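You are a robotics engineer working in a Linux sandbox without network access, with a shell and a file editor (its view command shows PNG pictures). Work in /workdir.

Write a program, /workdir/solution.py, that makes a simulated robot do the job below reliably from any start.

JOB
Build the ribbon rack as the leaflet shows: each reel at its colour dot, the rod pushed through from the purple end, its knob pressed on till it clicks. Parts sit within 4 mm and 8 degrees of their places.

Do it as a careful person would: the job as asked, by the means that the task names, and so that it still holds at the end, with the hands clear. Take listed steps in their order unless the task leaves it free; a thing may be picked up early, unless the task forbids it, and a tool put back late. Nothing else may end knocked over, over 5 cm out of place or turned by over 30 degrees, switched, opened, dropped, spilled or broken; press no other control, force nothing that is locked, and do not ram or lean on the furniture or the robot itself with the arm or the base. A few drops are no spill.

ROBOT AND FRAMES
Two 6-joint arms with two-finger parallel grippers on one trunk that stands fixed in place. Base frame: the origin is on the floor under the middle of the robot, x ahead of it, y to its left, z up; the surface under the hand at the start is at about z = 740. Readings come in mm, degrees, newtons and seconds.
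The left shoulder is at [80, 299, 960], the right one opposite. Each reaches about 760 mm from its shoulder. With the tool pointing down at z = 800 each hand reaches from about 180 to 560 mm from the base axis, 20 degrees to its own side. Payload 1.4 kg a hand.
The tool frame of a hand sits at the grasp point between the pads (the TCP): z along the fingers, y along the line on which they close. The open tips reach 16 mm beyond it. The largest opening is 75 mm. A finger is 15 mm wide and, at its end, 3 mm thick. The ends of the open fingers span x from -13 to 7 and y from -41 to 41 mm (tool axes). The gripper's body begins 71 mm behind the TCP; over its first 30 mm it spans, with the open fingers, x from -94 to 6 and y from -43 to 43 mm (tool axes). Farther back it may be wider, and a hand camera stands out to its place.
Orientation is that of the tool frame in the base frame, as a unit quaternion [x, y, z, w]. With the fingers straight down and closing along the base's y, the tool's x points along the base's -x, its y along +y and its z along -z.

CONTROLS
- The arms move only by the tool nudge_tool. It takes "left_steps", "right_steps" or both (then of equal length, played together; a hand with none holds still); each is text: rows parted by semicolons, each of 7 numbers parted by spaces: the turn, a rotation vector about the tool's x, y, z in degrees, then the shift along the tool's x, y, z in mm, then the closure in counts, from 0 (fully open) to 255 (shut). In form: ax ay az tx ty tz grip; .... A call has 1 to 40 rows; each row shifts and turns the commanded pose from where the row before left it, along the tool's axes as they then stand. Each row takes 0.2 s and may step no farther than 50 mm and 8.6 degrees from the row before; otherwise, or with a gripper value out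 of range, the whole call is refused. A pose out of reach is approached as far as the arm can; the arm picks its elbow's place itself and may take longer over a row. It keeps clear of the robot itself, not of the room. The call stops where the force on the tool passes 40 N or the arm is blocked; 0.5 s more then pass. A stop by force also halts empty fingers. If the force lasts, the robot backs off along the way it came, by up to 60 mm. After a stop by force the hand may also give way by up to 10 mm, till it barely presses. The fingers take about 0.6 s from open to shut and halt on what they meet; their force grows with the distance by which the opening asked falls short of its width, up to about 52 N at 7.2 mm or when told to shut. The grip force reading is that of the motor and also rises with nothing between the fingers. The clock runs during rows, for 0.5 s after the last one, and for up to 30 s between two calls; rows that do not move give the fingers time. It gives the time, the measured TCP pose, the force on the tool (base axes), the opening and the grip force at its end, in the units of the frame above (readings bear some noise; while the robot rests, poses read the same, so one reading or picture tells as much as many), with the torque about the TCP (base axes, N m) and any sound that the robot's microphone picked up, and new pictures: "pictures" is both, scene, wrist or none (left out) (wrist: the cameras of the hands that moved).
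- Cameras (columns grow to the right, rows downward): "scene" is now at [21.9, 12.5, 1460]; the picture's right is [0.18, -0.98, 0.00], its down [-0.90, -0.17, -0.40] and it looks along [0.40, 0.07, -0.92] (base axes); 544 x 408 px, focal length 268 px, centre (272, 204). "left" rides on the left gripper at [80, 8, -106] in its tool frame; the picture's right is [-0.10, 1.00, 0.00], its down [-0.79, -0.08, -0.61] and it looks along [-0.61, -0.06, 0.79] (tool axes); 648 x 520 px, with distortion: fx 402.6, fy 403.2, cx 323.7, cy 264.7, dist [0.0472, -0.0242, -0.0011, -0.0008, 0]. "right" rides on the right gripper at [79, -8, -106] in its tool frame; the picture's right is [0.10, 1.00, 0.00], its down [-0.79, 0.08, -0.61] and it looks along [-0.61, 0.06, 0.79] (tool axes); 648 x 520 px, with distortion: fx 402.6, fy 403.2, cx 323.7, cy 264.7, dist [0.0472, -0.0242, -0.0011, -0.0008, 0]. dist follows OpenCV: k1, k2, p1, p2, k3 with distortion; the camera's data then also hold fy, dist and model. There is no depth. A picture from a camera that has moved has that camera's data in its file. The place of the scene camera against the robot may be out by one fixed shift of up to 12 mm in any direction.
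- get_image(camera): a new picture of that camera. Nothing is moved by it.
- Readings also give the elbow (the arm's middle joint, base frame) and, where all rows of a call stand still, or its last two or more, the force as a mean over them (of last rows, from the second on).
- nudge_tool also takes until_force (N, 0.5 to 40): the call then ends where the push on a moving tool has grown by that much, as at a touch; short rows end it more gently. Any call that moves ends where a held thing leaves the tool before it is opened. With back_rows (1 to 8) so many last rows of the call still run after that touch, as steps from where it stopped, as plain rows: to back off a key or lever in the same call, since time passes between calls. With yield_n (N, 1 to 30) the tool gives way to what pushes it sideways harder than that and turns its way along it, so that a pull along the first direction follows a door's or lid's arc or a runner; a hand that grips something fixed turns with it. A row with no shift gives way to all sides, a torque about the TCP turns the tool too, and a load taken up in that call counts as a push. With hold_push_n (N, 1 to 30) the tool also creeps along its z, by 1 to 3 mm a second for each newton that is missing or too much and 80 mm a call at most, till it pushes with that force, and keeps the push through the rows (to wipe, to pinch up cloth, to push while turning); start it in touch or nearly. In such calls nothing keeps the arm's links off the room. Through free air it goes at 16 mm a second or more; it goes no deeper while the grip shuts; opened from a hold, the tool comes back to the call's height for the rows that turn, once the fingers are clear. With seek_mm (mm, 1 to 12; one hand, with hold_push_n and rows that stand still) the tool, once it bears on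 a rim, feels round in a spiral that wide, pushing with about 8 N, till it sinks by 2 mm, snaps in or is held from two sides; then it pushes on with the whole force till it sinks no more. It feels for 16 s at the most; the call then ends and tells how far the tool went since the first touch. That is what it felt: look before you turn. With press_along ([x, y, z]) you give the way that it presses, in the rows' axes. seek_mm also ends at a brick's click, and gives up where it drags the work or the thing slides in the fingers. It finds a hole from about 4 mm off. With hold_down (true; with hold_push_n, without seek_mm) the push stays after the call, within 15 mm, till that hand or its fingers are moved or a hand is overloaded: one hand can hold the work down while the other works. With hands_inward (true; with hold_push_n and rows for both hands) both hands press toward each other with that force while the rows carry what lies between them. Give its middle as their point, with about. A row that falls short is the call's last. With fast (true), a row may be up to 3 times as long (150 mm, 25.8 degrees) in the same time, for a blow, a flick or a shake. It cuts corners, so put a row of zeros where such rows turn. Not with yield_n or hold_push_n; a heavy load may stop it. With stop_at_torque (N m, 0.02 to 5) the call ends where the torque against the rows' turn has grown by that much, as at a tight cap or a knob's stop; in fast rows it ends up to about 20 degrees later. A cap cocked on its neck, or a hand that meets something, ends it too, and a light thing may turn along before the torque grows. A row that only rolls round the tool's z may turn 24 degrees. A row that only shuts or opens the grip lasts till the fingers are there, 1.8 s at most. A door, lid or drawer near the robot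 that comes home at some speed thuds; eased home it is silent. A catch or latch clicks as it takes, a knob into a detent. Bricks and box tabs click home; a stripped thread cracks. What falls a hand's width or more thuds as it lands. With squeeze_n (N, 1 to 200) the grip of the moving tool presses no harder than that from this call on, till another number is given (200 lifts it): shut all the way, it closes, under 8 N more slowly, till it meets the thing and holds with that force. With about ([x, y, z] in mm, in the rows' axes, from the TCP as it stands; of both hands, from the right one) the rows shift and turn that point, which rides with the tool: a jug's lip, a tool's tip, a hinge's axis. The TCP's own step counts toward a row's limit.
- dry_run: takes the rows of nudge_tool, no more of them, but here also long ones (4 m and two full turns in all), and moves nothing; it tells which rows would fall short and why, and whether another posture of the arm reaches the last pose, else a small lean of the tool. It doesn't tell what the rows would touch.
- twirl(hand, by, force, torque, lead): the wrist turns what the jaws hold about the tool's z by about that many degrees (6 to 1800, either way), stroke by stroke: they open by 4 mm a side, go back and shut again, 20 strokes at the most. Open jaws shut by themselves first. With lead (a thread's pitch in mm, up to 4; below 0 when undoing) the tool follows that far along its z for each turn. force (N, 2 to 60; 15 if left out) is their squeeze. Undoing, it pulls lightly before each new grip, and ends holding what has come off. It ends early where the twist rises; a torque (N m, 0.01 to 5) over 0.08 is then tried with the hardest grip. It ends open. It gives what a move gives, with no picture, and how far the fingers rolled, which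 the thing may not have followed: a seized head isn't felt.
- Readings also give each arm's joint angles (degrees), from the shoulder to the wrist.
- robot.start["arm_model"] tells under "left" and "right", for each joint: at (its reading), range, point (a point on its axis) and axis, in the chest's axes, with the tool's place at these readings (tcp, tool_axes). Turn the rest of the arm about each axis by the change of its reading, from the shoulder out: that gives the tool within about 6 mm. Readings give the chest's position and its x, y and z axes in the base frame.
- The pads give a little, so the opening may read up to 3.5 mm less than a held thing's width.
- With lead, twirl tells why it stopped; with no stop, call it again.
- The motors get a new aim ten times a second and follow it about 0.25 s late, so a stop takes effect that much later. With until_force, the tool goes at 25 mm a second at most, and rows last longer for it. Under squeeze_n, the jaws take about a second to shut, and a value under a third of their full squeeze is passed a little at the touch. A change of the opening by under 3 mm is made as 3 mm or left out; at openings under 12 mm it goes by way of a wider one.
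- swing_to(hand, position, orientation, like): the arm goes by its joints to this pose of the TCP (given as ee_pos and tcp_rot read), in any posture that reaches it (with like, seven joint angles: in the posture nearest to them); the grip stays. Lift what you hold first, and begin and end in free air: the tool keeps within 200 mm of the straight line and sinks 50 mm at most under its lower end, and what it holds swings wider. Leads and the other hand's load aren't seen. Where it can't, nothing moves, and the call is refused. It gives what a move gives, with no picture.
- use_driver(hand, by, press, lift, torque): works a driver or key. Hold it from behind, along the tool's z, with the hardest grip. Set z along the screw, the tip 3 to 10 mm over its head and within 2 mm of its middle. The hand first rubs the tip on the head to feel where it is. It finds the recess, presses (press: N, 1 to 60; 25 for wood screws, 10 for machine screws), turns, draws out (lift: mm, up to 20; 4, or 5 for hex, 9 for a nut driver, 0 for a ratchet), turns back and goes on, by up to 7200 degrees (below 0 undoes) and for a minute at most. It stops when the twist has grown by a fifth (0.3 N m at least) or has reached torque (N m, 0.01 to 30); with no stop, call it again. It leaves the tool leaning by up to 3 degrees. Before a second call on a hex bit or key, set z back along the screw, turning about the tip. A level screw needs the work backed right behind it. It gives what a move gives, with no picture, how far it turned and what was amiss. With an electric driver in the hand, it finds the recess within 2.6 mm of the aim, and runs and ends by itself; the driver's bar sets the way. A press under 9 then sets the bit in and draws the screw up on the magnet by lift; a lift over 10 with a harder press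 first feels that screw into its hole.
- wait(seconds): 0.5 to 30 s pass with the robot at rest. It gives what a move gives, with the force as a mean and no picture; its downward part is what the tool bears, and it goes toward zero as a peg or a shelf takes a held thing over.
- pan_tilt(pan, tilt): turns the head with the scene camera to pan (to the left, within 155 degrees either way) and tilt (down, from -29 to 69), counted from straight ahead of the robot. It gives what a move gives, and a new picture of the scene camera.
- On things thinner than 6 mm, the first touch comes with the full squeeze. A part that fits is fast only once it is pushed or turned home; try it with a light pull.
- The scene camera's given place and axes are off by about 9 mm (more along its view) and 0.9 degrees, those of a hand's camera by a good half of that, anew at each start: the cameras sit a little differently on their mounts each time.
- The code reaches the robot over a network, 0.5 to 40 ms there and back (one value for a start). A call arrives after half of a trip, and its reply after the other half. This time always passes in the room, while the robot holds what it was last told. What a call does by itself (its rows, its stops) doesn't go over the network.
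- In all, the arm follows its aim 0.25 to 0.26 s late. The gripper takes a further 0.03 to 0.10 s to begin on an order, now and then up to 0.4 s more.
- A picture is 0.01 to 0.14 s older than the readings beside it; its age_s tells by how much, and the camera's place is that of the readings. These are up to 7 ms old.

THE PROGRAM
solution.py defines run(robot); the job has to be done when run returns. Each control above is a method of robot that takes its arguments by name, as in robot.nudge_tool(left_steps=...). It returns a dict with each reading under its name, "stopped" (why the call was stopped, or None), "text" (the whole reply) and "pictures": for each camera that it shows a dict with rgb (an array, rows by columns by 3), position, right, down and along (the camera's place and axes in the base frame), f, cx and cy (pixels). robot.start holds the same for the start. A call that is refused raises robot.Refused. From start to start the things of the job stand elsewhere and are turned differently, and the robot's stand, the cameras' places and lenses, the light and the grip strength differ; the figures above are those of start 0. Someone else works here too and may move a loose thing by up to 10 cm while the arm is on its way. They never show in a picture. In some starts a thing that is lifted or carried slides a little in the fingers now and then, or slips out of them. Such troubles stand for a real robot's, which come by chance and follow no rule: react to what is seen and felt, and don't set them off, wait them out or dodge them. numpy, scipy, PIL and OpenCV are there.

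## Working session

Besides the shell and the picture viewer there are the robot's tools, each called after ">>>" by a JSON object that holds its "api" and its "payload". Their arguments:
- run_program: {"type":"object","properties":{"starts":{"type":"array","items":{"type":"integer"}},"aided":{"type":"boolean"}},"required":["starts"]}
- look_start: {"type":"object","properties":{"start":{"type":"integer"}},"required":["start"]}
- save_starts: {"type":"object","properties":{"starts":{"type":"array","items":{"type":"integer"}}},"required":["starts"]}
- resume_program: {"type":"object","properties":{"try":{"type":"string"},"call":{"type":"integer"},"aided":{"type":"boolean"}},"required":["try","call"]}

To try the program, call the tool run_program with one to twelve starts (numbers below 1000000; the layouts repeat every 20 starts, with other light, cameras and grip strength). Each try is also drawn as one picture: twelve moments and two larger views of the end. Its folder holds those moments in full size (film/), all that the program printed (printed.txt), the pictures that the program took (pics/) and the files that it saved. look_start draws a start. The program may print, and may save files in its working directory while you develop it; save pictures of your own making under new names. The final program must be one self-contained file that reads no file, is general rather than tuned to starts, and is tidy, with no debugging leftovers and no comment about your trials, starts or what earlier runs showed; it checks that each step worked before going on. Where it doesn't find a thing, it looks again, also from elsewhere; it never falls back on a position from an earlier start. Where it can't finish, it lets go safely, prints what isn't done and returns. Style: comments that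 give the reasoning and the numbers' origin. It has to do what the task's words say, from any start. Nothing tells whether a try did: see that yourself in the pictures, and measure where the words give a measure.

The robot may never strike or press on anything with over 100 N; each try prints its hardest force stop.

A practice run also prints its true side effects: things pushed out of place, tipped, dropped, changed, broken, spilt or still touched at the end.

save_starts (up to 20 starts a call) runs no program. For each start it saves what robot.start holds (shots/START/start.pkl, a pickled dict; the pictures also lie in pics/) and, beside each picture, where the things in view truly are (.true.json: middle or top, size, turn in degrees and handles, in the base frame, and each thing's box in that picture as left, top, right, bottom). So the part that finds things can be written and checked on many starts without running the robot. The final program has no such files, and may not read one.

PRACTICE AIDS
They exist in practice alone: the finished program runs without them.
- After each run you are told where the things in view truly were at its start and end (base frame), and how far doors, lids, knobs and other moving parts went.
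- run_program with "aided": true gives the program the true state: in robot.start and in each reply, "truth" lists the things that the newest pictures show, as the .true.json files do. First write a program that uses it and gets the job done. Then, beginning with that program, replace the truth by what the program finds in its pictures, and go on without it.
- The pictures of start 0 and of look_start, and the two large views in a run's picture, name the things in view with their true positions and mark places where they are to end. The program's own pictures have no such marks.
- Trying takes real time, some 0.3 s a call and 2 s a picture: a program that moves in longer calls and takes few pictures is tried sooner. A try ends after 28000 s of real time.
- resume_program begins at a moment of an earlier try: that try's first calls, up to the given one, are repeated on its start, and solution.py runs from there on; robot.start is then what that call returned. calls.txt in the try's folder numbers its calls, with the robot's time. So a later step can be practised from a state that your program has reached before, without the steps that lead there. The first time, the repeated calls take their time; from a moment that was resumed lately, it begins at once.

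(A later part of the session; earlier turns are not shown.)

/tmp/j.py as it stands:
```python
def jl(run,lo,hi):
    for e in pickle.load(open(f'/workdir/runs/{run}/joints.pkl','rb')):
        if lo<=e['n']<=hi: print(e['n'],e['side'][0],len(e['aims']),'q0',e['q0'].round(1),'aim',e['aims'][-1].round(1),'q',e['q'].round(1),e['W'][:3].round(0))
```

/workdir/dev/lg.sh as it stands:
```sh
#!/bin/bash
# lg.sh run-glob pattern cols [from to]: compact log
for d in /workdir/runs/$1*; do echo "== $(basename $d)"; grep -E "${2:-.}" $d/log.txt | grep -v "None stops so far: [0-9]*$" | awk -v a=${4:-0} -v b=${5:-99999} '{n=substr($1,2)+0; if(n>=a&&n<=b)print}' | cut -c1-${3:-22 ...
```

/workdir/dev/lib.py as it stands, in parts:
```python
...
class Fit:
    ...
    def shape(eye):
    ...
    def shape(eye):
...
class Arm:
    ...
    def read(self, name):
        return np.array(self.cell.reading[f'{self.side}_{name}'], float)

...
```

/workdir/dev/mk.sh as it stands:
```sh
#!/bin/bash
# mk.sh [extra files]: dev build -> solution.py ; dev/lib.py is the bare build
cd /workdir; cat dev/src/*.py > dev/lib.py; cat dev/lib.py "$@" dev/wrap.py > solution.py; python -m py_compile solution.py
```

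```bash
cd /workdir && dev/lg.sh "030_*" "grip knob|grip rod" 120 | grep -v == ; dev/lg.sh "02[45]_*" "grip knob" 120 | grep -v ==; sed -n 1,245p dev/src/3_shapes.py | grep -n -i -A12 "knob\b" | head -80
```

```text
[598] grip rod [-0.02 -0.03 -0.41 0.39 -0. -0.11] 90 0.95 90
[686] grip knob [0.1 -0.15 0.02 0.2 0. 0.01] 23 0.96 23
[699] grip rod [-0.09 -0.04 -0.18 0.11 -0. -0.18] 95 0.98 95
[803] grip knob [0.03 -0.06 -0.79 0.31 -0. -0.01] 27 1.0 27
[812] grip rod [0.04 0.08 -0.46 0.22 -0. 0.36] 102 0.98 102
[943] grip knob [0.05 0.01 -1.26 0.25 0. -0.] 26 0.96 26
[741] grip rod [0.03 0.04 0.13 -0.16 -0. 0.1] 91 0.92 91
[866] grip knob [-0.03 0.09 0.53 -0.33 0. 0.] 25 0.93 25
[657] grip rod [0.03 0.02 -0.94 0.23 -0. 0.3] 98 1.0 98
[743] grip knob [0.06 -0.12 -0.13 0.33 0. -0.] 23 1.0 23
[688] grip rod [0.06 0.02 -0.42 0.39 0. 0.41] 93 0.93 93
[777] grip knob [-0.06 -0.06 -0.48 0.47 -0. -0.] 26 1.0 26
[727] grip rod [0. 0.05 -0.3 -0.28 -0. 0.37] 96 0.97 96
[816] grip knob [-0.06 -0.07 -2.08 12.52 0. -0.] 24 0.63 SLID 20
[911] grip knob [-0. 0.01 1.86 1.26 -0. -0.] 12 0.34 SLID 9
[934] grip knob [0.01 0. 1.99 0.93 0. 0.] 14 0.4 SLID 7
[960] grip knob [-0.01 0.01 -0.19 0.29 -0. 0.] 15 0.41 15
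[988] grip knob [-0.01 0.01 -0.07 0.16 0. 0.] 16 0.43 16
[1026] grip knob [-0.02 0.01 -0.11 0.25 -0. -0.] 29 0.74 29
[1054] grip knob [-0.02 0.02 0.06 0.02 -0. 0.] 19 0.49 19
[1080] grip knob [-0.05 0.01 -0.08 0.05 0. -0.] 29 0.74 29
[620] grip rod [0.02 0.12 -0.47 -0.16 0. -0.4] 98 1.0 98
[701] grip knob [0.1 -0.15 -0.52 0.21 -0. 0.] 25 1.0 25
[636] grip rod [0.03 0.09 0.02 -0.18 -0. 0.11] 96 0.98 96
[730] grip knob [0.04 -0.17 0.02 0.39 -0. -0.] 23 0.92 23
[847] grip rod [0.02 0.15 -0.05 -0.67 -0. 0.24] 97 0.98 97
[1512] grip rod [0.02 0.17 0.24 -0.54 -0. 0.12] 100 1.0 100
[1603] grip knob [0.08 -0.25 0.03 0.42 0. 0.01] 27 1.0 27
[661] grip rod [-0.01 -0. -0.41 -0.04 -0. 0.28] 94 0.97 94
[737] grip knob [0.07 -0.07 -0.67 0.09 0. 0.] 18 0.78 18
[750] grip rod [0.04 0.07 0.21 -0.2 -0. -0.11] 90 0.94 90
[834] grip knob [0.07 -0.11 -0.7 0.27 0. 0.] 26 1.0 26
[636] grip knob [0.08 -0.02 -0.21 -0.18 -0. -0.] 23 1.0 23
[901] grip knob [0.16 0.09 -1.68 0.13 0. -0.] 28 0.97 28
[825] grip knob [-0.08 0.01 0.92 -0.32 0. 0.] 23 1.0 23
[763] grip knob [0.1 -0.06 -0.55 0.14 -0. 0.] 26 1.0 26
[747] grip knob [0.02 -0.06 -0.22 0.21 0. -0.01] 24 0.96 24
[818] grip knob [0.11 -0.15 -0.29 0.29 0. 0.] 27 1.0 27
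[787] grip knob [-0.03 -0.06 -0.36 0.32 0. -0.] 26 1.0 26
[831] grip knob [0.06 -0.22 1.08 0.03 0. 0.] 23 1.0 23
[749] grip knob [0.08 0.11 -0.54 -0.21 -0. -0.] 25 1.0 25
[903] grip knob [0.04 0.01 -1.28 0.23 0. -0.01] 22 0.85 22
[828] grip knob [0.1 -0.1 0.3 -0.02 -0. 0.01] 19 0.76 19
[714] grip knob [0.02 0.19 -0.78 -0.34 -0. -0.] 26 1.0 26
[821] grip knob [0.11 -0.17 -0.37 0.09 -0. 0.] 24 1.0 24
[772] grip knob [-0.04 0.23 -0.72 -0.39 0. -0.] 23 0.92 23
160:# The knob's glossy rim takes on the colour behind it, so it looks 0.4 mm smaller than it is.
161-KNOB_PROFILE = [(-10.8, 10), (-10.2, 10.6), (7, 10.6), (10.8, 5.1)]
162:# The rod has a fixed head, a shaft of 8 mm, and a stub of 6 mm for the knob.
163-ROD_PROFILE = [(-104, 4.5), (-100.4, 10.8), (-86, 10.8), (-82.5, 7.8), (-82.49, 4), (92, 4),
164-               (92.8, 3), (102.6, 3), (104, 1.9)]
165-STUB_TIP = ROD_PROFILE[-1][0]
166-ROD_GRIP = -98.5      # where the TCP goes for the pads to lie on the middle of the head
167-
168-
169-def rim(radius, y, z=0., n=20):
170-    a = 2 * np.pi * np.arange(n) / n
171-    return np.c_[radius * np.cos(a), np.full(n, y), z + radius * np.sin(a)]
172-
173-
174-def placed(shape, T):
--
217:# Reels, rod and knob rest on their rails or, once fallen, on the board.
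218-END_PLATE = plate_kind('end plate', 'dark wood', 12, 4.6, DARK)
219-DIVIDER = plate_kind('divider', 'pale wood', 6, 5.6, PALE)
220-REELS = {colour: Kind(f'{colour} reel', colour, 22, lathe_shape(REEL_PROFILE, REEL, [(-11, 8), (11, 8)]),
221-                      [lathe_hull(REEL_PROFILE[::5])], [(28, 0 * X), (11, 90 * X)]) for colour in DOT_Y}
222-ROD = Kind('rod', 'wood', 21.6, lathe_shape(ROD_PROFILE, DARK),
223-           [lathe_hull(ROD_PROFILE[:4]), lathe_hull(ROD_PROFILE[4:])], [(18, 0 * X), (7, -2.4 * X)])
224:KNOB = Kind('knob', 'dark wood', 22, lathe_shape(KNOB_PROFILE, DARK, [(-11, 3.9)]),
225-            [lathe_hull(KNOB_PROFILE)], [(11, 0 * X), (11, 90 * X)])
226:KINDS = END_PLATE, DIVIDER, *REELS.values(), ROD, KNOB
227-
228-
229-class Part:
230-    """A part of some kind, and where it is."""
231-
232-    def __init__(self, kind, pose):
233-        self.kind, self.pose = kind, pose
234-
235-    def hulls(self):
236-        return [apply(self.pose, hull) for hull in self.kind.hulls]
237-
238-    def bottom(self):
```

```bash
cd /workdir && python dev/v.py 030_start306 4 3 816:265,230,385,340 816r:265,230,385,340 837r:265,230,385,340 867r:265,230,385,340 893r:265,230,385,340 807r:265,230,385,340; cp pics/a.png pics/b.png; python dev/v.py 030_start305 4 3 777:265,230,385,340 777r:265,230,385,340 797r:265,230,385,340; python - <<'P'
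import cv2,numpy as np
a,b=cv2.imread('/workdir/pics/b.png'),cv2.imread('/workdir/pics/a.png')
w=max(a.shape[1],b.shape[1]); f=lambda i:np.pad(i,((0,0),(0,w-i.shape[1]),(0,0)))
cv2.imwrite('/workdir/pics/a.png',np.vstack([f(a),f(b)]))
P
```

```text
(no output)
```

View /workdir/pics/a.png

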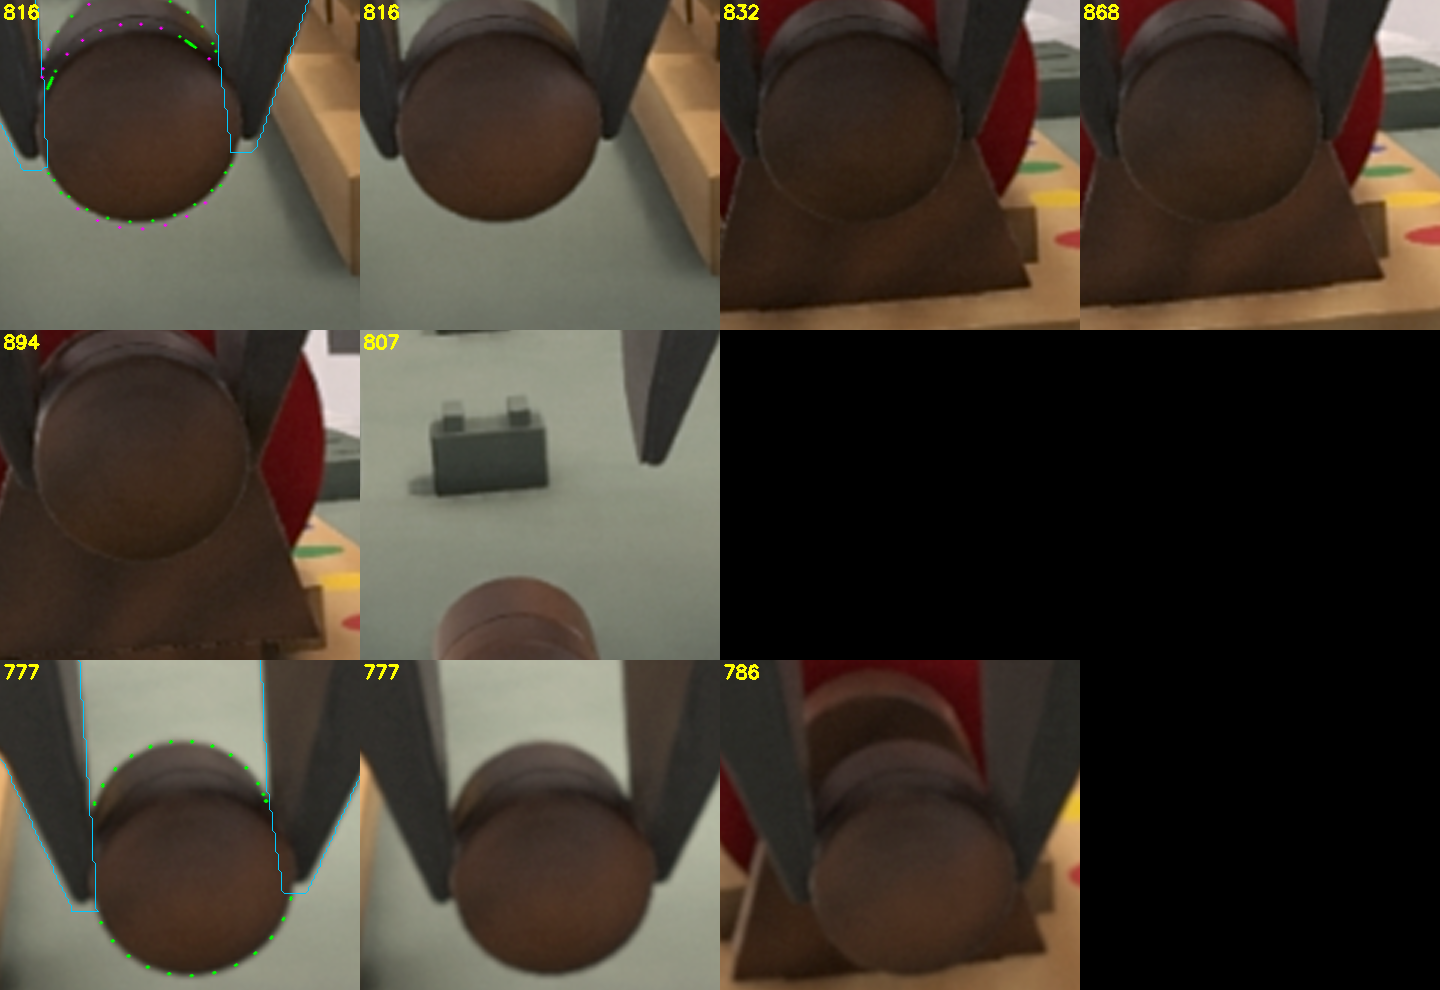

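```bash
cd /workdir && grep -n "heard" runs/030_start306/log.txt | tail -5 | cut -c1-200; grep -h "heard" runs/030_start305/log.txt | cut -c1-200 | tail -4; for r in runs/030_* runs/02[456]_* runs/029_*; do echo -n "$(basename $r): "; awk '/ press 4 /{printf "%s ", $4} / press /{f=$3;d=$4} / eased /{printf "| click %s N at %s ", f, d} END{print ""}' $r/log.txt; done | grep -v ": $"; python dev/v.py 030_start306 4 .5 894r 900r 911r 934r 960r 988r 1026r 1080r
```

```text
[797]   >> nudge_tool None heard: snap
030_start300: -0.1 | click 14 N at -8.4 
030_start301: -0.6 | click 14 N at -10.0 
030_start302: 6.3 -1.4 | click 14 N at -12.0 
030_start303: -3.2 | click 16 N at -16.6 
030_start304: 5.3 -2.2 | click 16 N at -13.1 
030_start305: -2.6 | click 16 N at -14.4 
030_start306: 9.4 9.5 8.8 3.1 
030_start307: -3.2 | click 16 N at -14.2 
030_start308: -2.8 | click 14 N at -11.9 
030_start309: -0.4 | click 12 N at -7.4 
030_start310: -2.7 | click 14 N at -11.7 
030_start311: -0.2 | click 16 N at -15.5 
024_start60: 9.2 8.9 8.9 9.0 -0.7 | click 16 N at -9.4 
024_start62: -4.1 | click 14 N at -15.2 
024_start63: 6.1 5.8 -0.7 | click 16 N at -15.5 
024_start66: 8.1 7.7 -0.7 | click 14 N at -8.5 
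024_start69: 9.7 8.0 0.3 | click 14 N at -7.7 
024_start71: 4.6 -2.0 | click 16 N at -17.9 
024_start72: -3.6 | click 14 N at -16.5 
024_start77: 12.2 12.5 2.6 12.4 2.5 | click 14 N at -7.2 
025_start101: -1.1 | click 14 N at -10.2 
025_start102: -0.5 | click 16 N at -12.7 
025_start103: -1.1 | click 16 N at -15.3 
025_start104: -0.8 | click 14 N at -10.4 
025_start108: -0.2 | click 14 N at -9.8 
025_start117: -3.7 | click 14 N at -13.3 
029_start123: -3.7 | click 16 N at -16.9 
029_start126: -0.9 | click 16 N at -10.6 
```

View /workdir/pics/a.png

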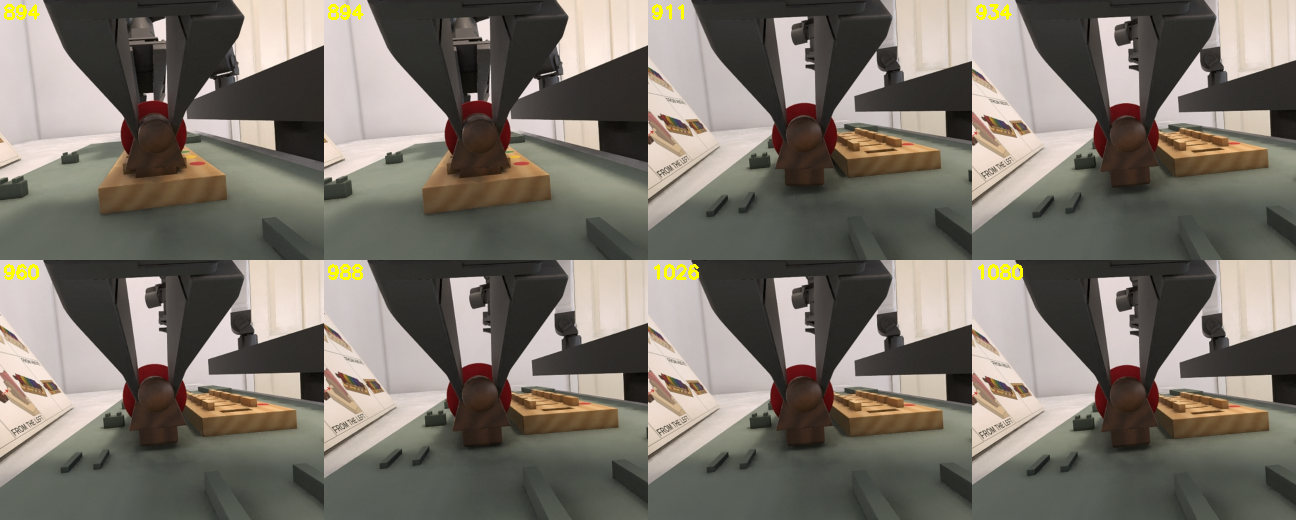

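```bash
cd /workdir && sed -n 872,900p runs/030_start306/calls.txt | cut -c1-200; dev/lg.sh 030_start306 "." 220 890 912; dev/py <<'P'
exec(open('/tmp/j.py').read())
import pickle
jl('030_start306',888,906)
P
```

```text
872 996.5 s nudge_tool
873 997.7 s nudge_tool
874 999.1 s nudge_tool
875 1000.5 s nudge_tool
876 1001.9 s nudge_tool
877 1003.2 s nudge_tool
878 1004.6 s nudge_tool
879 1005.9 s nudge_tool
880 1007.3 s nudge_tool
881 1007.4 s dry_run
882 1008.7 s nudge_tool
883 1008.8 s dry_run
884 1010.1 s nudge_tool
885 1010.2 s dry_run
886 1011.5 s nudge_tool
887 1011.6 s dry_run
888 1012.9 s nudge_tool
889 1013.0 s dry_run
890 1014.3 s nudge_tool
891 1017.9 s nudge_tool
892 1019.0 s nudge_tool
893 1020.8 s nudge_tool
894 1020.8 s get_image
895 1023.0 s wait
896 1024.1 s nudge_tool
897 1025.7 s nudge_tool
898 1026.8 s nudge_tool
899 1028.0 s nudge_tool
900 1029.5 s nudge_tool
== 030_start306
[890] press 24 -15.0 [-0.6 22.4 2.1] [-1.07 -13.91 0.45 -0.49 0.4 -0.27] [-2.1 -26.8 3.9] [-1.07 10.4 1.92 0.25 0.3 0.02]
[894] base [0.38 17.82 -0.75 0.83 0.58 -0.33] 113 0.68
[894] TROUBLE the base is not where it was
[907] base [0.16 25.35 1.04 0.1 0.39 1.15] 112 0.77
[907] KNOB
[911] grip knob [-0. 0.01 1.86 1.26 -0. -0.] 12 0.34 SLID 9
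[911] TROUBLE the knob is not to be made out in the fingers
888 l 4 q0 [  3.6  17.3 136.1  26.4  42.5 -83.4] aim [  8.4  17.1 135.1  23.1  22.7 -82.7] q [  4.2  17.4 136.1  26.   42.3 -82.8] [-1. 24.  0.]
888 r 4 q0 [ 41.3  24.2 120.7  13.   63.8 -41. ] aim [ 45.6  24.  115.7  -6.2  51.7 -40.9] q [ 41.4  24.2 120.6  13.   63.9 -40.8] [ -3. -23.   3.]
890 l 4 q0 [  4.2  17.4 136.1  26.   42.3 -82.8] aim [  9.2  17.  135.2  21.9  21.3 -82.2] q [  4.9  17.3 136.2  25.5  42.3 -82.4] [-1. 22.  2.]
890 r 4 q0 [ 41.4  24.2 120.6  13.   63.9 -40.8] aim [ 46.3  24.2 114.9  -8.   50.7 -40.7] q [ 41.5  24.4 120.2  13.3  63.9 -40.5] [ -2. -27.   4.]
891 l 15 q0 [  4.9  17.3 136.2  25.5  42.3 -82.4] aim [  4.3  17.2 135.6  25.6  41.8 -82.1] q [  4.4  17.2 136.5  24.8  43.3 -82.4] [ 1.  1. -0.]
891 r 15 q0 [ 41.5  24.4 120.2  13.3  63.9 -40.5] aim [ 41.2  24.7 119.5  13.9  63.7 -41.2] q [ 41.3  24.7 119.9  14.8  64.9 -41.2] [ 0. -0.  0.]
892 l 3 q0 [  4.4  17.2 136.5  24.8  43.3 -82.4] aim [  1.9  17.9 135.   27.3  42.3 -84.9] q [  3.2  17.5 135.8  26.7  42.3 -84.8] [-0. -2.  0.]
893 l 6 q0 [  3.2  17.5 135.8  26.7  42.3 -84.8] aim [ -2.4  16.1 135.4  32.   43.1 -91.3] q [ -0.7  16.9 135.9  31.2  41.  -91. ] [ 1. -4. -1.]
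896 l 3 q0 [ -0.8  16.9 135.9  31.2  41.  -91.2] aim [ -3.2  18.1 133.8  33.5  44.2 -92.3] q [ -1.2  17.7 134.8  32.8  40.9 -92.2] [-1. -7. -1.]
897 l 5 q0 [ -1.2  17.7 134.8  32.8  40.9 -92.2] aim [ -2.5   7.6 128.6  47.9  42.4 -92. ] q [ -1.4   8.9 130.   47.   43.  -92.3] [ 0. -2. -4.]
898 r 3 q0 [ 41.7  24.6 119.4   9.8  60.5 -40.6] aim [ 41.4  24.9 118.7  10.4  60.2 -41.4] q [ 41.8  24.7 119.2  10.   60.  -40.6] [-2.  0.  1.]
899 r 2 q0 [ 41.8  24.7 119.2  10.   60.  -40.6] aim [ 41.4  24.9 118.7  10.4  60.2 -41.4] q [ 41.7  24.7 119.   10.3  60.  -40.8] [-1. -0.  0.]
900 r 5 q0 [ 41.7  24.7 119.   10.3  60.  -40.8] aim [ 39.9  19.1 116.9  17.8  58.8 -43.1] q [ 40.3  20.1 117.3  17.5  59.3 -42.7] [-1.  0. -0.]
901 r 2 q0 [ 40.3  20.1 117.3  17.5  59.3 -42.7] aim [ 39.9  19.1 116.9  17.8  58.8 -43.1] q [ 40.3  19.8 117.3  17.5  59.2 -42.7] [ 0.  0. -1.]
902 r 2 q0 [ 40.3  19.8 117.3  17.5  59.2 -42.7] aim [ 40.1  18.1 116.1  19.3  59.  -42.9] q [ 40.3  18.9 116.8  18.9  59.2 -42.7] [ 0.  0. -1.]
904 r 21 q0 [ 40.3  18.9 116.8  18.9  59.2 -42.7] aim [-21.7   1.4 112.7  68.3  89.9 -18.8] q [-21.6   0.3 114.4  67.8  89.7 -19.3] [-0.  0. -1.]
906 l 13 q0 [ -1.8   8.8 129.8  47.7  43.6 -92.3] aim [ 49.1  -2.7 100.1  78.6  99.1   0.7] q [ 49.7  -3.4 101.8  78.5  98.3   0.2] [-1.  1. -2.]
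```

```bash
cd /workdir && for r in 030_start305 030_start309 030_start300 024_start77; do dev/lg.sh $r "press|eased|left knob" 40 | awk '/press/{printf "%s:%s ", $3,$4; next}{print}'; done; cat dev/res.sh
```

```text
== 030_start305
2:0.5 4:-2.6 6:-5.8 8:-7.2 10:-8.8 12:-10.3 14:-12.0 16:-14.4 [798] eased [0.73 0.37 0.12 0.2 -
[810] left knob [0.09 0.02 -0.13 0.
[814] left knob [0.23 -1.57 -0.04 -0.
== 030_start309
2:1.5 4:-0.4 6:-2.8 8:-4.7 10:-6.1 12:-7.4 [1632] eased [0.67 0.53 1. 0.5 0.88
[1644] left knob [-0.32 0.28 -0.08 -0
[1648] left knob [0.17 -2.16 -0.13 -0
== 030_start300
2:1.4 4:-0.1 6:-2.2 8:-4.3 10:-5.6 12:-6.7 14:-8.4 [707] eased [-0.68 2.06 1.04 0.41 -
[719] left knob [0.07 0.02 -0.06 0.
[723] left knob [-0.44 -0.77 -0.42 -0.
== 024_start77
2:12.6 4:12.2 2:12.6 4:12.5 2:4.3 4:2.6 2:12.4 4:12.4 2:3.8 4:2.5 6:-0.2 8:-2.1 10:-4.0 12:-5.0 14:-7.2 [917] eased [0.51 -2.87 0.71 0.1 
[929] left knob [0.07 0.83 -1.02 0.
[933] left knob [0.14 -2.42 -0.22 -0.
#!/bin/bash
# res.sh RUN CALL 'python statements using job' : dev build that resumes from a checkpoint
cd /workdir; python - "$@" > /tmp/res.py <<'P'
import sys,pickle,base64
run,n,code=sys.argv[1],int(sys.argv[2]),sys.argv[3]
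S=pickle.load(open(f'runs/{run}/states.pkl','rb'))
print(f"def run(robot):\n    job=restore(robot,{base64.b64encode(S[n])!r},{n}); L,R=job.arms\n"+''.join('    '+l+'\n' for l in code.split('\n')))
P
dev/mk.sh /tmp/res.py
```

```bash
cd /workdir && dev/res.sh 030_start306 891 'r=job.note(job.robot.wait(seconds=1)); log(r["text"][-300:])
L.way_out=None
job.step_back(L)
job.step_back(R)
job.view_from(L, apply(job.base,[0,80,20]), 0, 10, 230)
job.view_from(L, apply(job.base,[0,80,20]), 50, 10, 230)'
```

```text
(no output)
```

>>> {"api": "resume_program", "payload": {"try": "030_start306", "call": 891}}

```text
start 306: the program ran to its end; ended at 1039 s after 16 calls; force stops 0; side effects: none; picture: runs/031_start306/film.png
truly, at the start (base frame, mm): rack divider middle [228.0, -120.0, 777.0], turned -90.0 degrees; end plate middle [228.0, -170.0, 777.0], turned -90.0 degrees; rack divider middle [228.0, -220.0, 777.0], turned -90.0 degrees; rack divider middle [328.0, -120.0, 777.0], turned -90.0 degrees; rack divider middle [328.0, -170.0, 777.0], turned -90.0 degrees; end plate middle [328.0, -220.0, 777.0], turned -90.0 degrees; ribbon reel middle [238.0, 315.0, 776.0], turned 179.0 degrees; ribbon reel middle [343.0, 315.0, 776.0], turned 178.0 degrees; ribbon reel middle [238.0, 365.0, 776.0], turned 179.0 degrees; ribbon reel middle [343.0, 365.0, 776.0], turned 178.0 degrees; ribbon reel middle [238.0, 265.0, 776.0], turned 178.0 degrees; rack rod middle [443.0, 57.0, 766.0], turned 0.0 degrees; end knob middle [443.0, 243.0, 759.0], turned -93.0 degrees; rack base middle [309.0, 85.0, 761.0], turned -90.0 degrees; ribbon project board middle [323.0, 70.0, 753.0], turned -90.0 degrees; leaflet middle [653.0, 84.0, 873.0], turned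 -79.0 degrees
truly, at the end (base frame, mm): rack divider middle [312.0, 130.0, 780.0], turned -90.0 degrees; end plate middle [312.0, 164.0, 780.0], turned -90.0 degrees; rack divider middle [312.0, 99.0, 780.0], turned -90.0 degrees; end plate middle [312.0, 3.0, 780.0], turned -90.0 degrees; ribbon reel middle [312.0, 146.0, 794.0], turned 180.0 degrees; ribbon reel middle [312.0, 113.0, 794.0], turned 180.0 degrees; ribbon reel middle [312.0, 82.0, 794.0], turned 180.0 degrees; ribbon reel middle [312.0, 54.0, 794.0], turned 180.0 degrees; ribbon reel middle [312.0, 23.0, 794.0], turned 180.0 degrees; rack rod middle [312.0, 79.0, 793.0], turned 0.0 degrees; end knob middle [312.0, 188.0, 791.0], turned 55.0 degrees; ribbon project board middle [323.0, 70.0, 753.0], turned -90.0 degrees; rack base middle [308.0, 83.0, 761.0], turned -90.0 degrees; leaflet middle [653.0, 84.0, 873.0], turned -79.0 degrees
```

```bash
cd /workdir && python dev/v.py 030_start306 4 3 816:265,205,385,325 816r:265,205,385,325 ; cp pics/a.png pics/b.png; python dev/v.py 030_start305 4 3 777:265,235,385,355 777r:265,235,385,355; python - <<'P'
import cv2,numpy as np
a,b=cv2.imread('/workdir/pics/b.png'),cv2.imread('/workdir/pics/a.png')
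cv2.imwrite('/workdir/pics/a.png',np.hstack([a[:,:720],b[:,:720]]))
P
grep -h SLID runs/0[23]*/log.txt | cut -c1-130 | sed 's/  */ /g' | awk '{$1=""; print}' | sort | uniq | head -50; sed -n 95,220p dev/src/2_vision.py
```

```text
 grip blue reel [ 0.19 0.03 -3.16 -0.01 -0. -0.01] 39 0.63 SLID 33
 grip blue reel [ 0.38 0.04 -0.77 -0. 0. -0.02] 44 0.8 SLID 38
 grip blue reel [ 0.39 0.02 1.99 0.02 -0. -0.01] 28 0.49 SLID 25
 grip blue reel [ 0.57 0.03 3.14 0. 0. -0.02] 33 0.62 SLID 21
 grip blue reel [ 0.58 -0.06 -0.71 0. 0. 0.03] 28 0.48 SLID 25
 grip blue reel [ 0.68 0. -0.59 -0.01 0. 0.01] 39 0.71 SLID 34
 grip blue reel [ 0.73 -0. -1.64 0.01 0. -0.01] 47 0.84 SLID 40
 grip blue reel [ 1.28 -0.1 1.19 -0.01 -0. 0.03] 52 0.9 SLID 30
 grip blue reel [ 1.86 -0.03 -1.29 -0.02 0. 0.01] 40 0.68 SLID 35
 grip blue reel [-0.33 -0.11 2.46 -0. 0. 0.04] 46 0.81 SLID 40
 grip divider [ 0.8 -0.03 0.84 -0.03 -6.12 0.01] 55 0.54 SLID 30
 grip divider [ 1.16 0.01 -0.85 0.03 -1.17 0.01] 51 0.48 SLID 42
 grip divider [ 3.04 0.04 1.02 0.02 -3.43 -0.01] 36 0.39 SLID 24
 grip divider [ 3.04 0.04 2.13 0.02 -2.28 -0.01] 34 0.37 SLID 19
 grip divider [ 3.36 0.05 1.43 0.02 -2.28 -0.02] 35 0.38 SLID 25
 grip divider [ 3.74 -0.02 -5.18 0.02 1.91 0.02] 50 0.42 SLID 38
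 grip divider [-0.01 0.01 -0.77 0.02 -0.36 0.01] 54 0.51 SLID 48
 grip divider [-0.97 0. 1.4 0.01 -0.84 0. ] 98 0.9 SLID 87
 grip divider [-1.33 -0.02 0.19 0.01 -0.97 0.01] 93 0.83 SLID 83
 grip divider [-1.34 -0.02 1.29 0.01 -1.08 0.03] 108 0.98 SLID 98
 grip divider [-1.48 -0.13 2.73 -0.06 -1.54 0.02] 78 0.76 SLID 70
 grip divider [-1.78 0.05 -3.82 0.01 -3.3 -0. ] 106 0.97 SLID 95
 grip divider [-4.38 -0.02 0.75 -0.01 -1.01 -0.04] 109 0.97 SLID 98
 grip end plate [ 0.78 -0.05 1.55 -0.01 2.89 0.02] 106 0.93 SLID 95
 grip end plate [ 1.17 -0.07 1.66 -0.05 -0.51 0. ] 99 0.86 SLID 82
 grip end plate [-0.14 0.29 -5.37 0.05 -1.13 -0.08] 124 0.97 SLID 101
 grip end plate [-0.54 -0.01 -6.58 -0.02 -2.72 -0.01] 107 0.85 SLID 61
 grip end plate [-1.27 -0.08 -8.32 -0.08 1.31 0.01] 130 0.96 SLID 55
 grip end plate [-1.72 -0.04 2.32 -0.05 0.58 -0.02] 103 0.87 SLID 76
 grip end plate [-2.25 0.09 1.65 0.02 -0.53 -0.07] 110 0.91 SLID 99
 grip green reel [ 0.44 -0.07 5.28 -0. 0. 0.03] 45 0.85 SLID 18
 grip green reel [ 0.45 -0.18 -4.37 0.03 0. 0.07] 47 0.77 SLID 22
 grip green reel [ 0.94 -0.15 -3.42 -0.02 -0. 0.05] 64 0.89 SLID 46
 grip green reel [ 0.98 0.09 -0.7 -0.01 -0. -0.01] 50 0.89 SLID 44
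 grip green reel [ 1.24 0.1 -0.91 -0. 0. -0.04] 43 0.8 SLID 38
 grip green reel [ 1.46 0.03 -0.45 0.01 0. -0.02] 46 0.81 SLID 39
 grip green reel [ 1.73 -0.02 -0.74 -0. 0. -0.01] 51 0.93 SLID 46
 grip green reel [ 2.08 0.04 -1.78 -0.01 -0. -0. ] 43 0.72 SLID 38
 grip green reel [ 2.7 -0.01 -3.06 0.01 0. 0.03] 53 0.83 SLID 40
 grip green reel [-0.04 0.06 -0.53 -0. 0. -0.03] 42 0.76 SLID 38
 grip knob [ 0. -0.07 6.12 0.36 -0. 0. ] 12 0.44 SLID 6
 grip knob [ 0.05 -0.03 0.19 0.29 -0. -0. ] 14 0.56 SLID 12
 grip knob [-0. 0.01 1.86 1.26 -0. -0. ] 12 0.34 SLID 9
 grip knob [-0.03 0.02 0.85 -0.29 -0. 0. ] 10 0.48 SLID 9
 grip knob [-0.04 0.11 -7.43 -0.17 -0. -0. ] 18 0.44 SLID 12
 grip knob [-0.04 0.12 -7.34 -0.47 -0. -0. ] 16 0.39 SLID 12
 grip knob [-0.05 -0.01 1.03 2.33 -0. 0. ] 14 0.61 SLID 12
 grip knob [-0.05 -0.06 4.88 2.47 -0. 0. ] 13 0.62 SLID 4
 grip knob [-0.06 -0.07 -2.08 12.52 0. -0. ] 24 0.63 SLID 20
 grip knob [0.01 0. 1.99 0.93 0. 0. ] 14 0.4 SLID 7
    glare = ramp(c[..., 0], 235, 248)     # in bright light pale wood clips to yellow or white
    return np.maximum(ramp(r, .03, .12) * ramp(r, .9, .75) * ramp(y, .05, .15), glare) * ramp(y, .95, .8)


def hue_step(a, b):
    return np.hypot(redness(a) - redness(b), yellowness(a) - yellowness(b))


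# How well the colours inside (i) and outside (o) suit an edge of each kind, from 0 to 1. A ramp
# begins above what grain or a shadow's edge gives, and ends at the contrast of a clear edge.
WOOD, PALE, DARK, SLOT, DOT, REEL, FINGER, HOLE = range(8)
SUITS = {
    WOOD: lambda i, o: np.maximum(ramp(warmth(i) - warmth(o), .04, .2),
                                  ramp(hue_step(i, o), .4, .6) * woodiness(i)),
    PALE: lambda i, o: np.maximum(SUITS[WOOD](i, o), ramp(light(i) - light(o), .05, .25)
                                  * woodiness(i) * (1 - .5 * woodiness(o))),
    DARK: lambda i, o: np.maximum(SUITS[WOOD](i, o), ramp(light(o) - light(i), .2, .5) * woodiness(i)),
    SLOT: lambda i, o: ramp(light(o) - light(i), .03, .25) * ramp(warmth(i), .2, .35),
    DOT: lambda i, o: ramp(hue_step(i, o), .1, .25) * ramp(light(i) - light(o), -1.2, -.9),
    REEL: lambda i, o: np.maximum(ramp(chroma(i), .25, .45) * ramp(hue_step(i, o), .15, .35),
                                  ramp(chroma(i), .08, .2) * ramp(light(o) - light(i), .3, .7) * .6),
    FINGER: lambda i, o: (ramp(chroma(i), .35, .2) * ramp(light(i), 5.1, 4.8)
                          * ramp(abs(light(o) - light(i)) + 2 * hue_step(i, o), .05, .4)),
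    HOLE: lambda i, o: ramp(abs(light(o) - light(i)) + hue_step(i, o), .03, .2),
}


def suits(kind, inner, outer):
    out = np.zeros(inner.shape[:-1])
    for k in np.unique(kind):
        out[kind == k] = SUITS[k](inner[kind == k], outer[kind == k])
    return out


def outline_in(view, T, shape):
    """The shape's edge points, their pixels, their outward normals there, and their kinds."""
    P, along, outward, kind = shape(view.eye(T))
    uv = view.project(T, P)
    n = unit((view.project(T, P + .2 * along) - uv)[:, ::-1] * [1, -1])
    n *= np.where(np.sum(n * (view.project(T, P + .2 * outward) - uv), 1) < 0, -1, 1)[:, None]
    return P, uv, n, kind


def find_edges(view, T, shape, reach):
    """Looks across the expected outline, reach pixels either way, for the best edge. Gives the
    points that show, their edges' pixels, the normals and the scores. It samples each half pixel
    on a strip 5 pixels wide, and reads the colours 2 and 3 pixels off the edge, beyond its blur."""
    P, uv, n, kind = outline_in(view, T, shape)
    s = np.arange(-reach - 3, reach + 3.01, .5)
    across = uv[:, None] + s[:, None] * n[:, None]
    along = (n[:, ::-1] * [1, -1])[:, None]
    strip = np.mean([view.sample(across + k * along) for k in range(-2, 3)], 0)
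    slope = norm(strip[:, 2:] - strip[:, :-2])[:, 4:-4]
    before, here, after = slope[:, :-2], slope[:, 1:-1], slope[:, 2:]
    m, s = here.shape[1], s[6:-6]
    inner = (strip[:, :m] + strip[:, 2:m + 2]) / 2
    outer = (strip[:, 10:m + 10] + strip[:, 12:m + 12]) / 2
    score = ((here >= before) & (here > after)) * suits(kind, inner, outer)
    score *= np.sqrt(ramp(here / (inner + outer + 1).mean(-1), .015, .15))
    score *= 1 - .5 * (s / reach) ** 2
    best = np.arange(len(uv)), score.argmax(1)
    a, b, c = before[best], here[best], after[best]
    offset = s[best[1]] + np.clip(.25 * (a - c) / np.minimum(a - 2 * b + c, -1e-6), -.5, .5)    # a parabola's peak
    seen = view.shows(uv)
    return P[seen], (uv + offset[:, None] * n)[seen], n[seen], score[best][seen]


SMALL_STEPS = [twist(x) for x in .01 * np.eye(6)]


class Fit:
    """Fits a thing's pose to its edges; sights are pairs of a view and a shape.

    spread is how far the pose may lie from prior (3 x mm, 3 x degrees, in the thing's axes);
    it settles what the views leave open. The edges are sought within each of reaches in turn,
    and stray ones weigh less and less. Afterwards count is the number of outline points that
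    lie within a pixel of an edge, and share their part of all those that are shown."""

    def __init__(self, sights, T, spread, reaches=(8, 5, 3, 2), prior=None):
        prior, spread = T if prior is None else prior, np.array(spread, float)
        for reach in reaches:
            edges = [find_edges(view, T, shape, reach) for view, shape in sights]
            score = np.concatenate([e[3] for e in edges])

            def misses(T):
                return np.concatenate([np.sum((view.project(T, P) - uv) * n, 1)
                                       for (view, _), (P, uv, n, _) in zip(sights, edges)])

            for i in range(3):
                miss = misses(T)
                J = np.array([misses(T @ step) - miss for step in SMALL_STEPS]).T / .01
                w = score / (1 + (miss / max(.6, reach / (1.5 + i))) ** 2) ** 2 / (1 + reach / 4) ** 2
                H = J.T @ (J * w[:, None]) + np.diag(spread ** -2)
                pull = J.T @ (w * miss) + six(inv(prior) @ T) / spread ** 2
                T = T @ twist(-np.linalg.solve(H, pull))
        self.pose = T
        self.count = int(np.sum((abs(misses(T)) < 1) & (score > .15)))
        self.shown = len(score)
        self.share = self.count / max(1, self.shown)


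def grid(*spans):
    """All combinations of values from -a to a in steps of b, for each (a, b)."""
    axes = [np.arange(-a, a + .01, b) for a, b in spans]
    return np.stack(np.meshgrid(*axes), -1).reshape(-1, len(spans))


def best_of(sights, T, poses):
    """Of poses near T, the one whose outline suits the pictures best."""
    total = 0
    for view, shape in sights:
        P, _, n, kind = outline_in(view, T, shape)
        uv = view.project(np.eye(4), np.einsum('kij,pj->pki', poses[:, :3, :3], P) + poses[:, :3, 3])
        score = suits(kind, view.sample(uv - 2.5 * n[:, None]), view.sample(uv + 2.5 * n[:, None]))
        total = total + (score * view.shows(uv)).sum(0)
    return poses[np.argmax(total)]


def best_shift(sights, T, *spans):
    """The best pose on a grid of shifts along the first camera's axes."""
    steps = grid(*spans) @ sights[0][0].pose[:3, :3].T
    poses = np.tile(T, (len(steps), 1, 1))
    poses[:, :3, 3] += steps
    return best_of(sights, T, poses)
```

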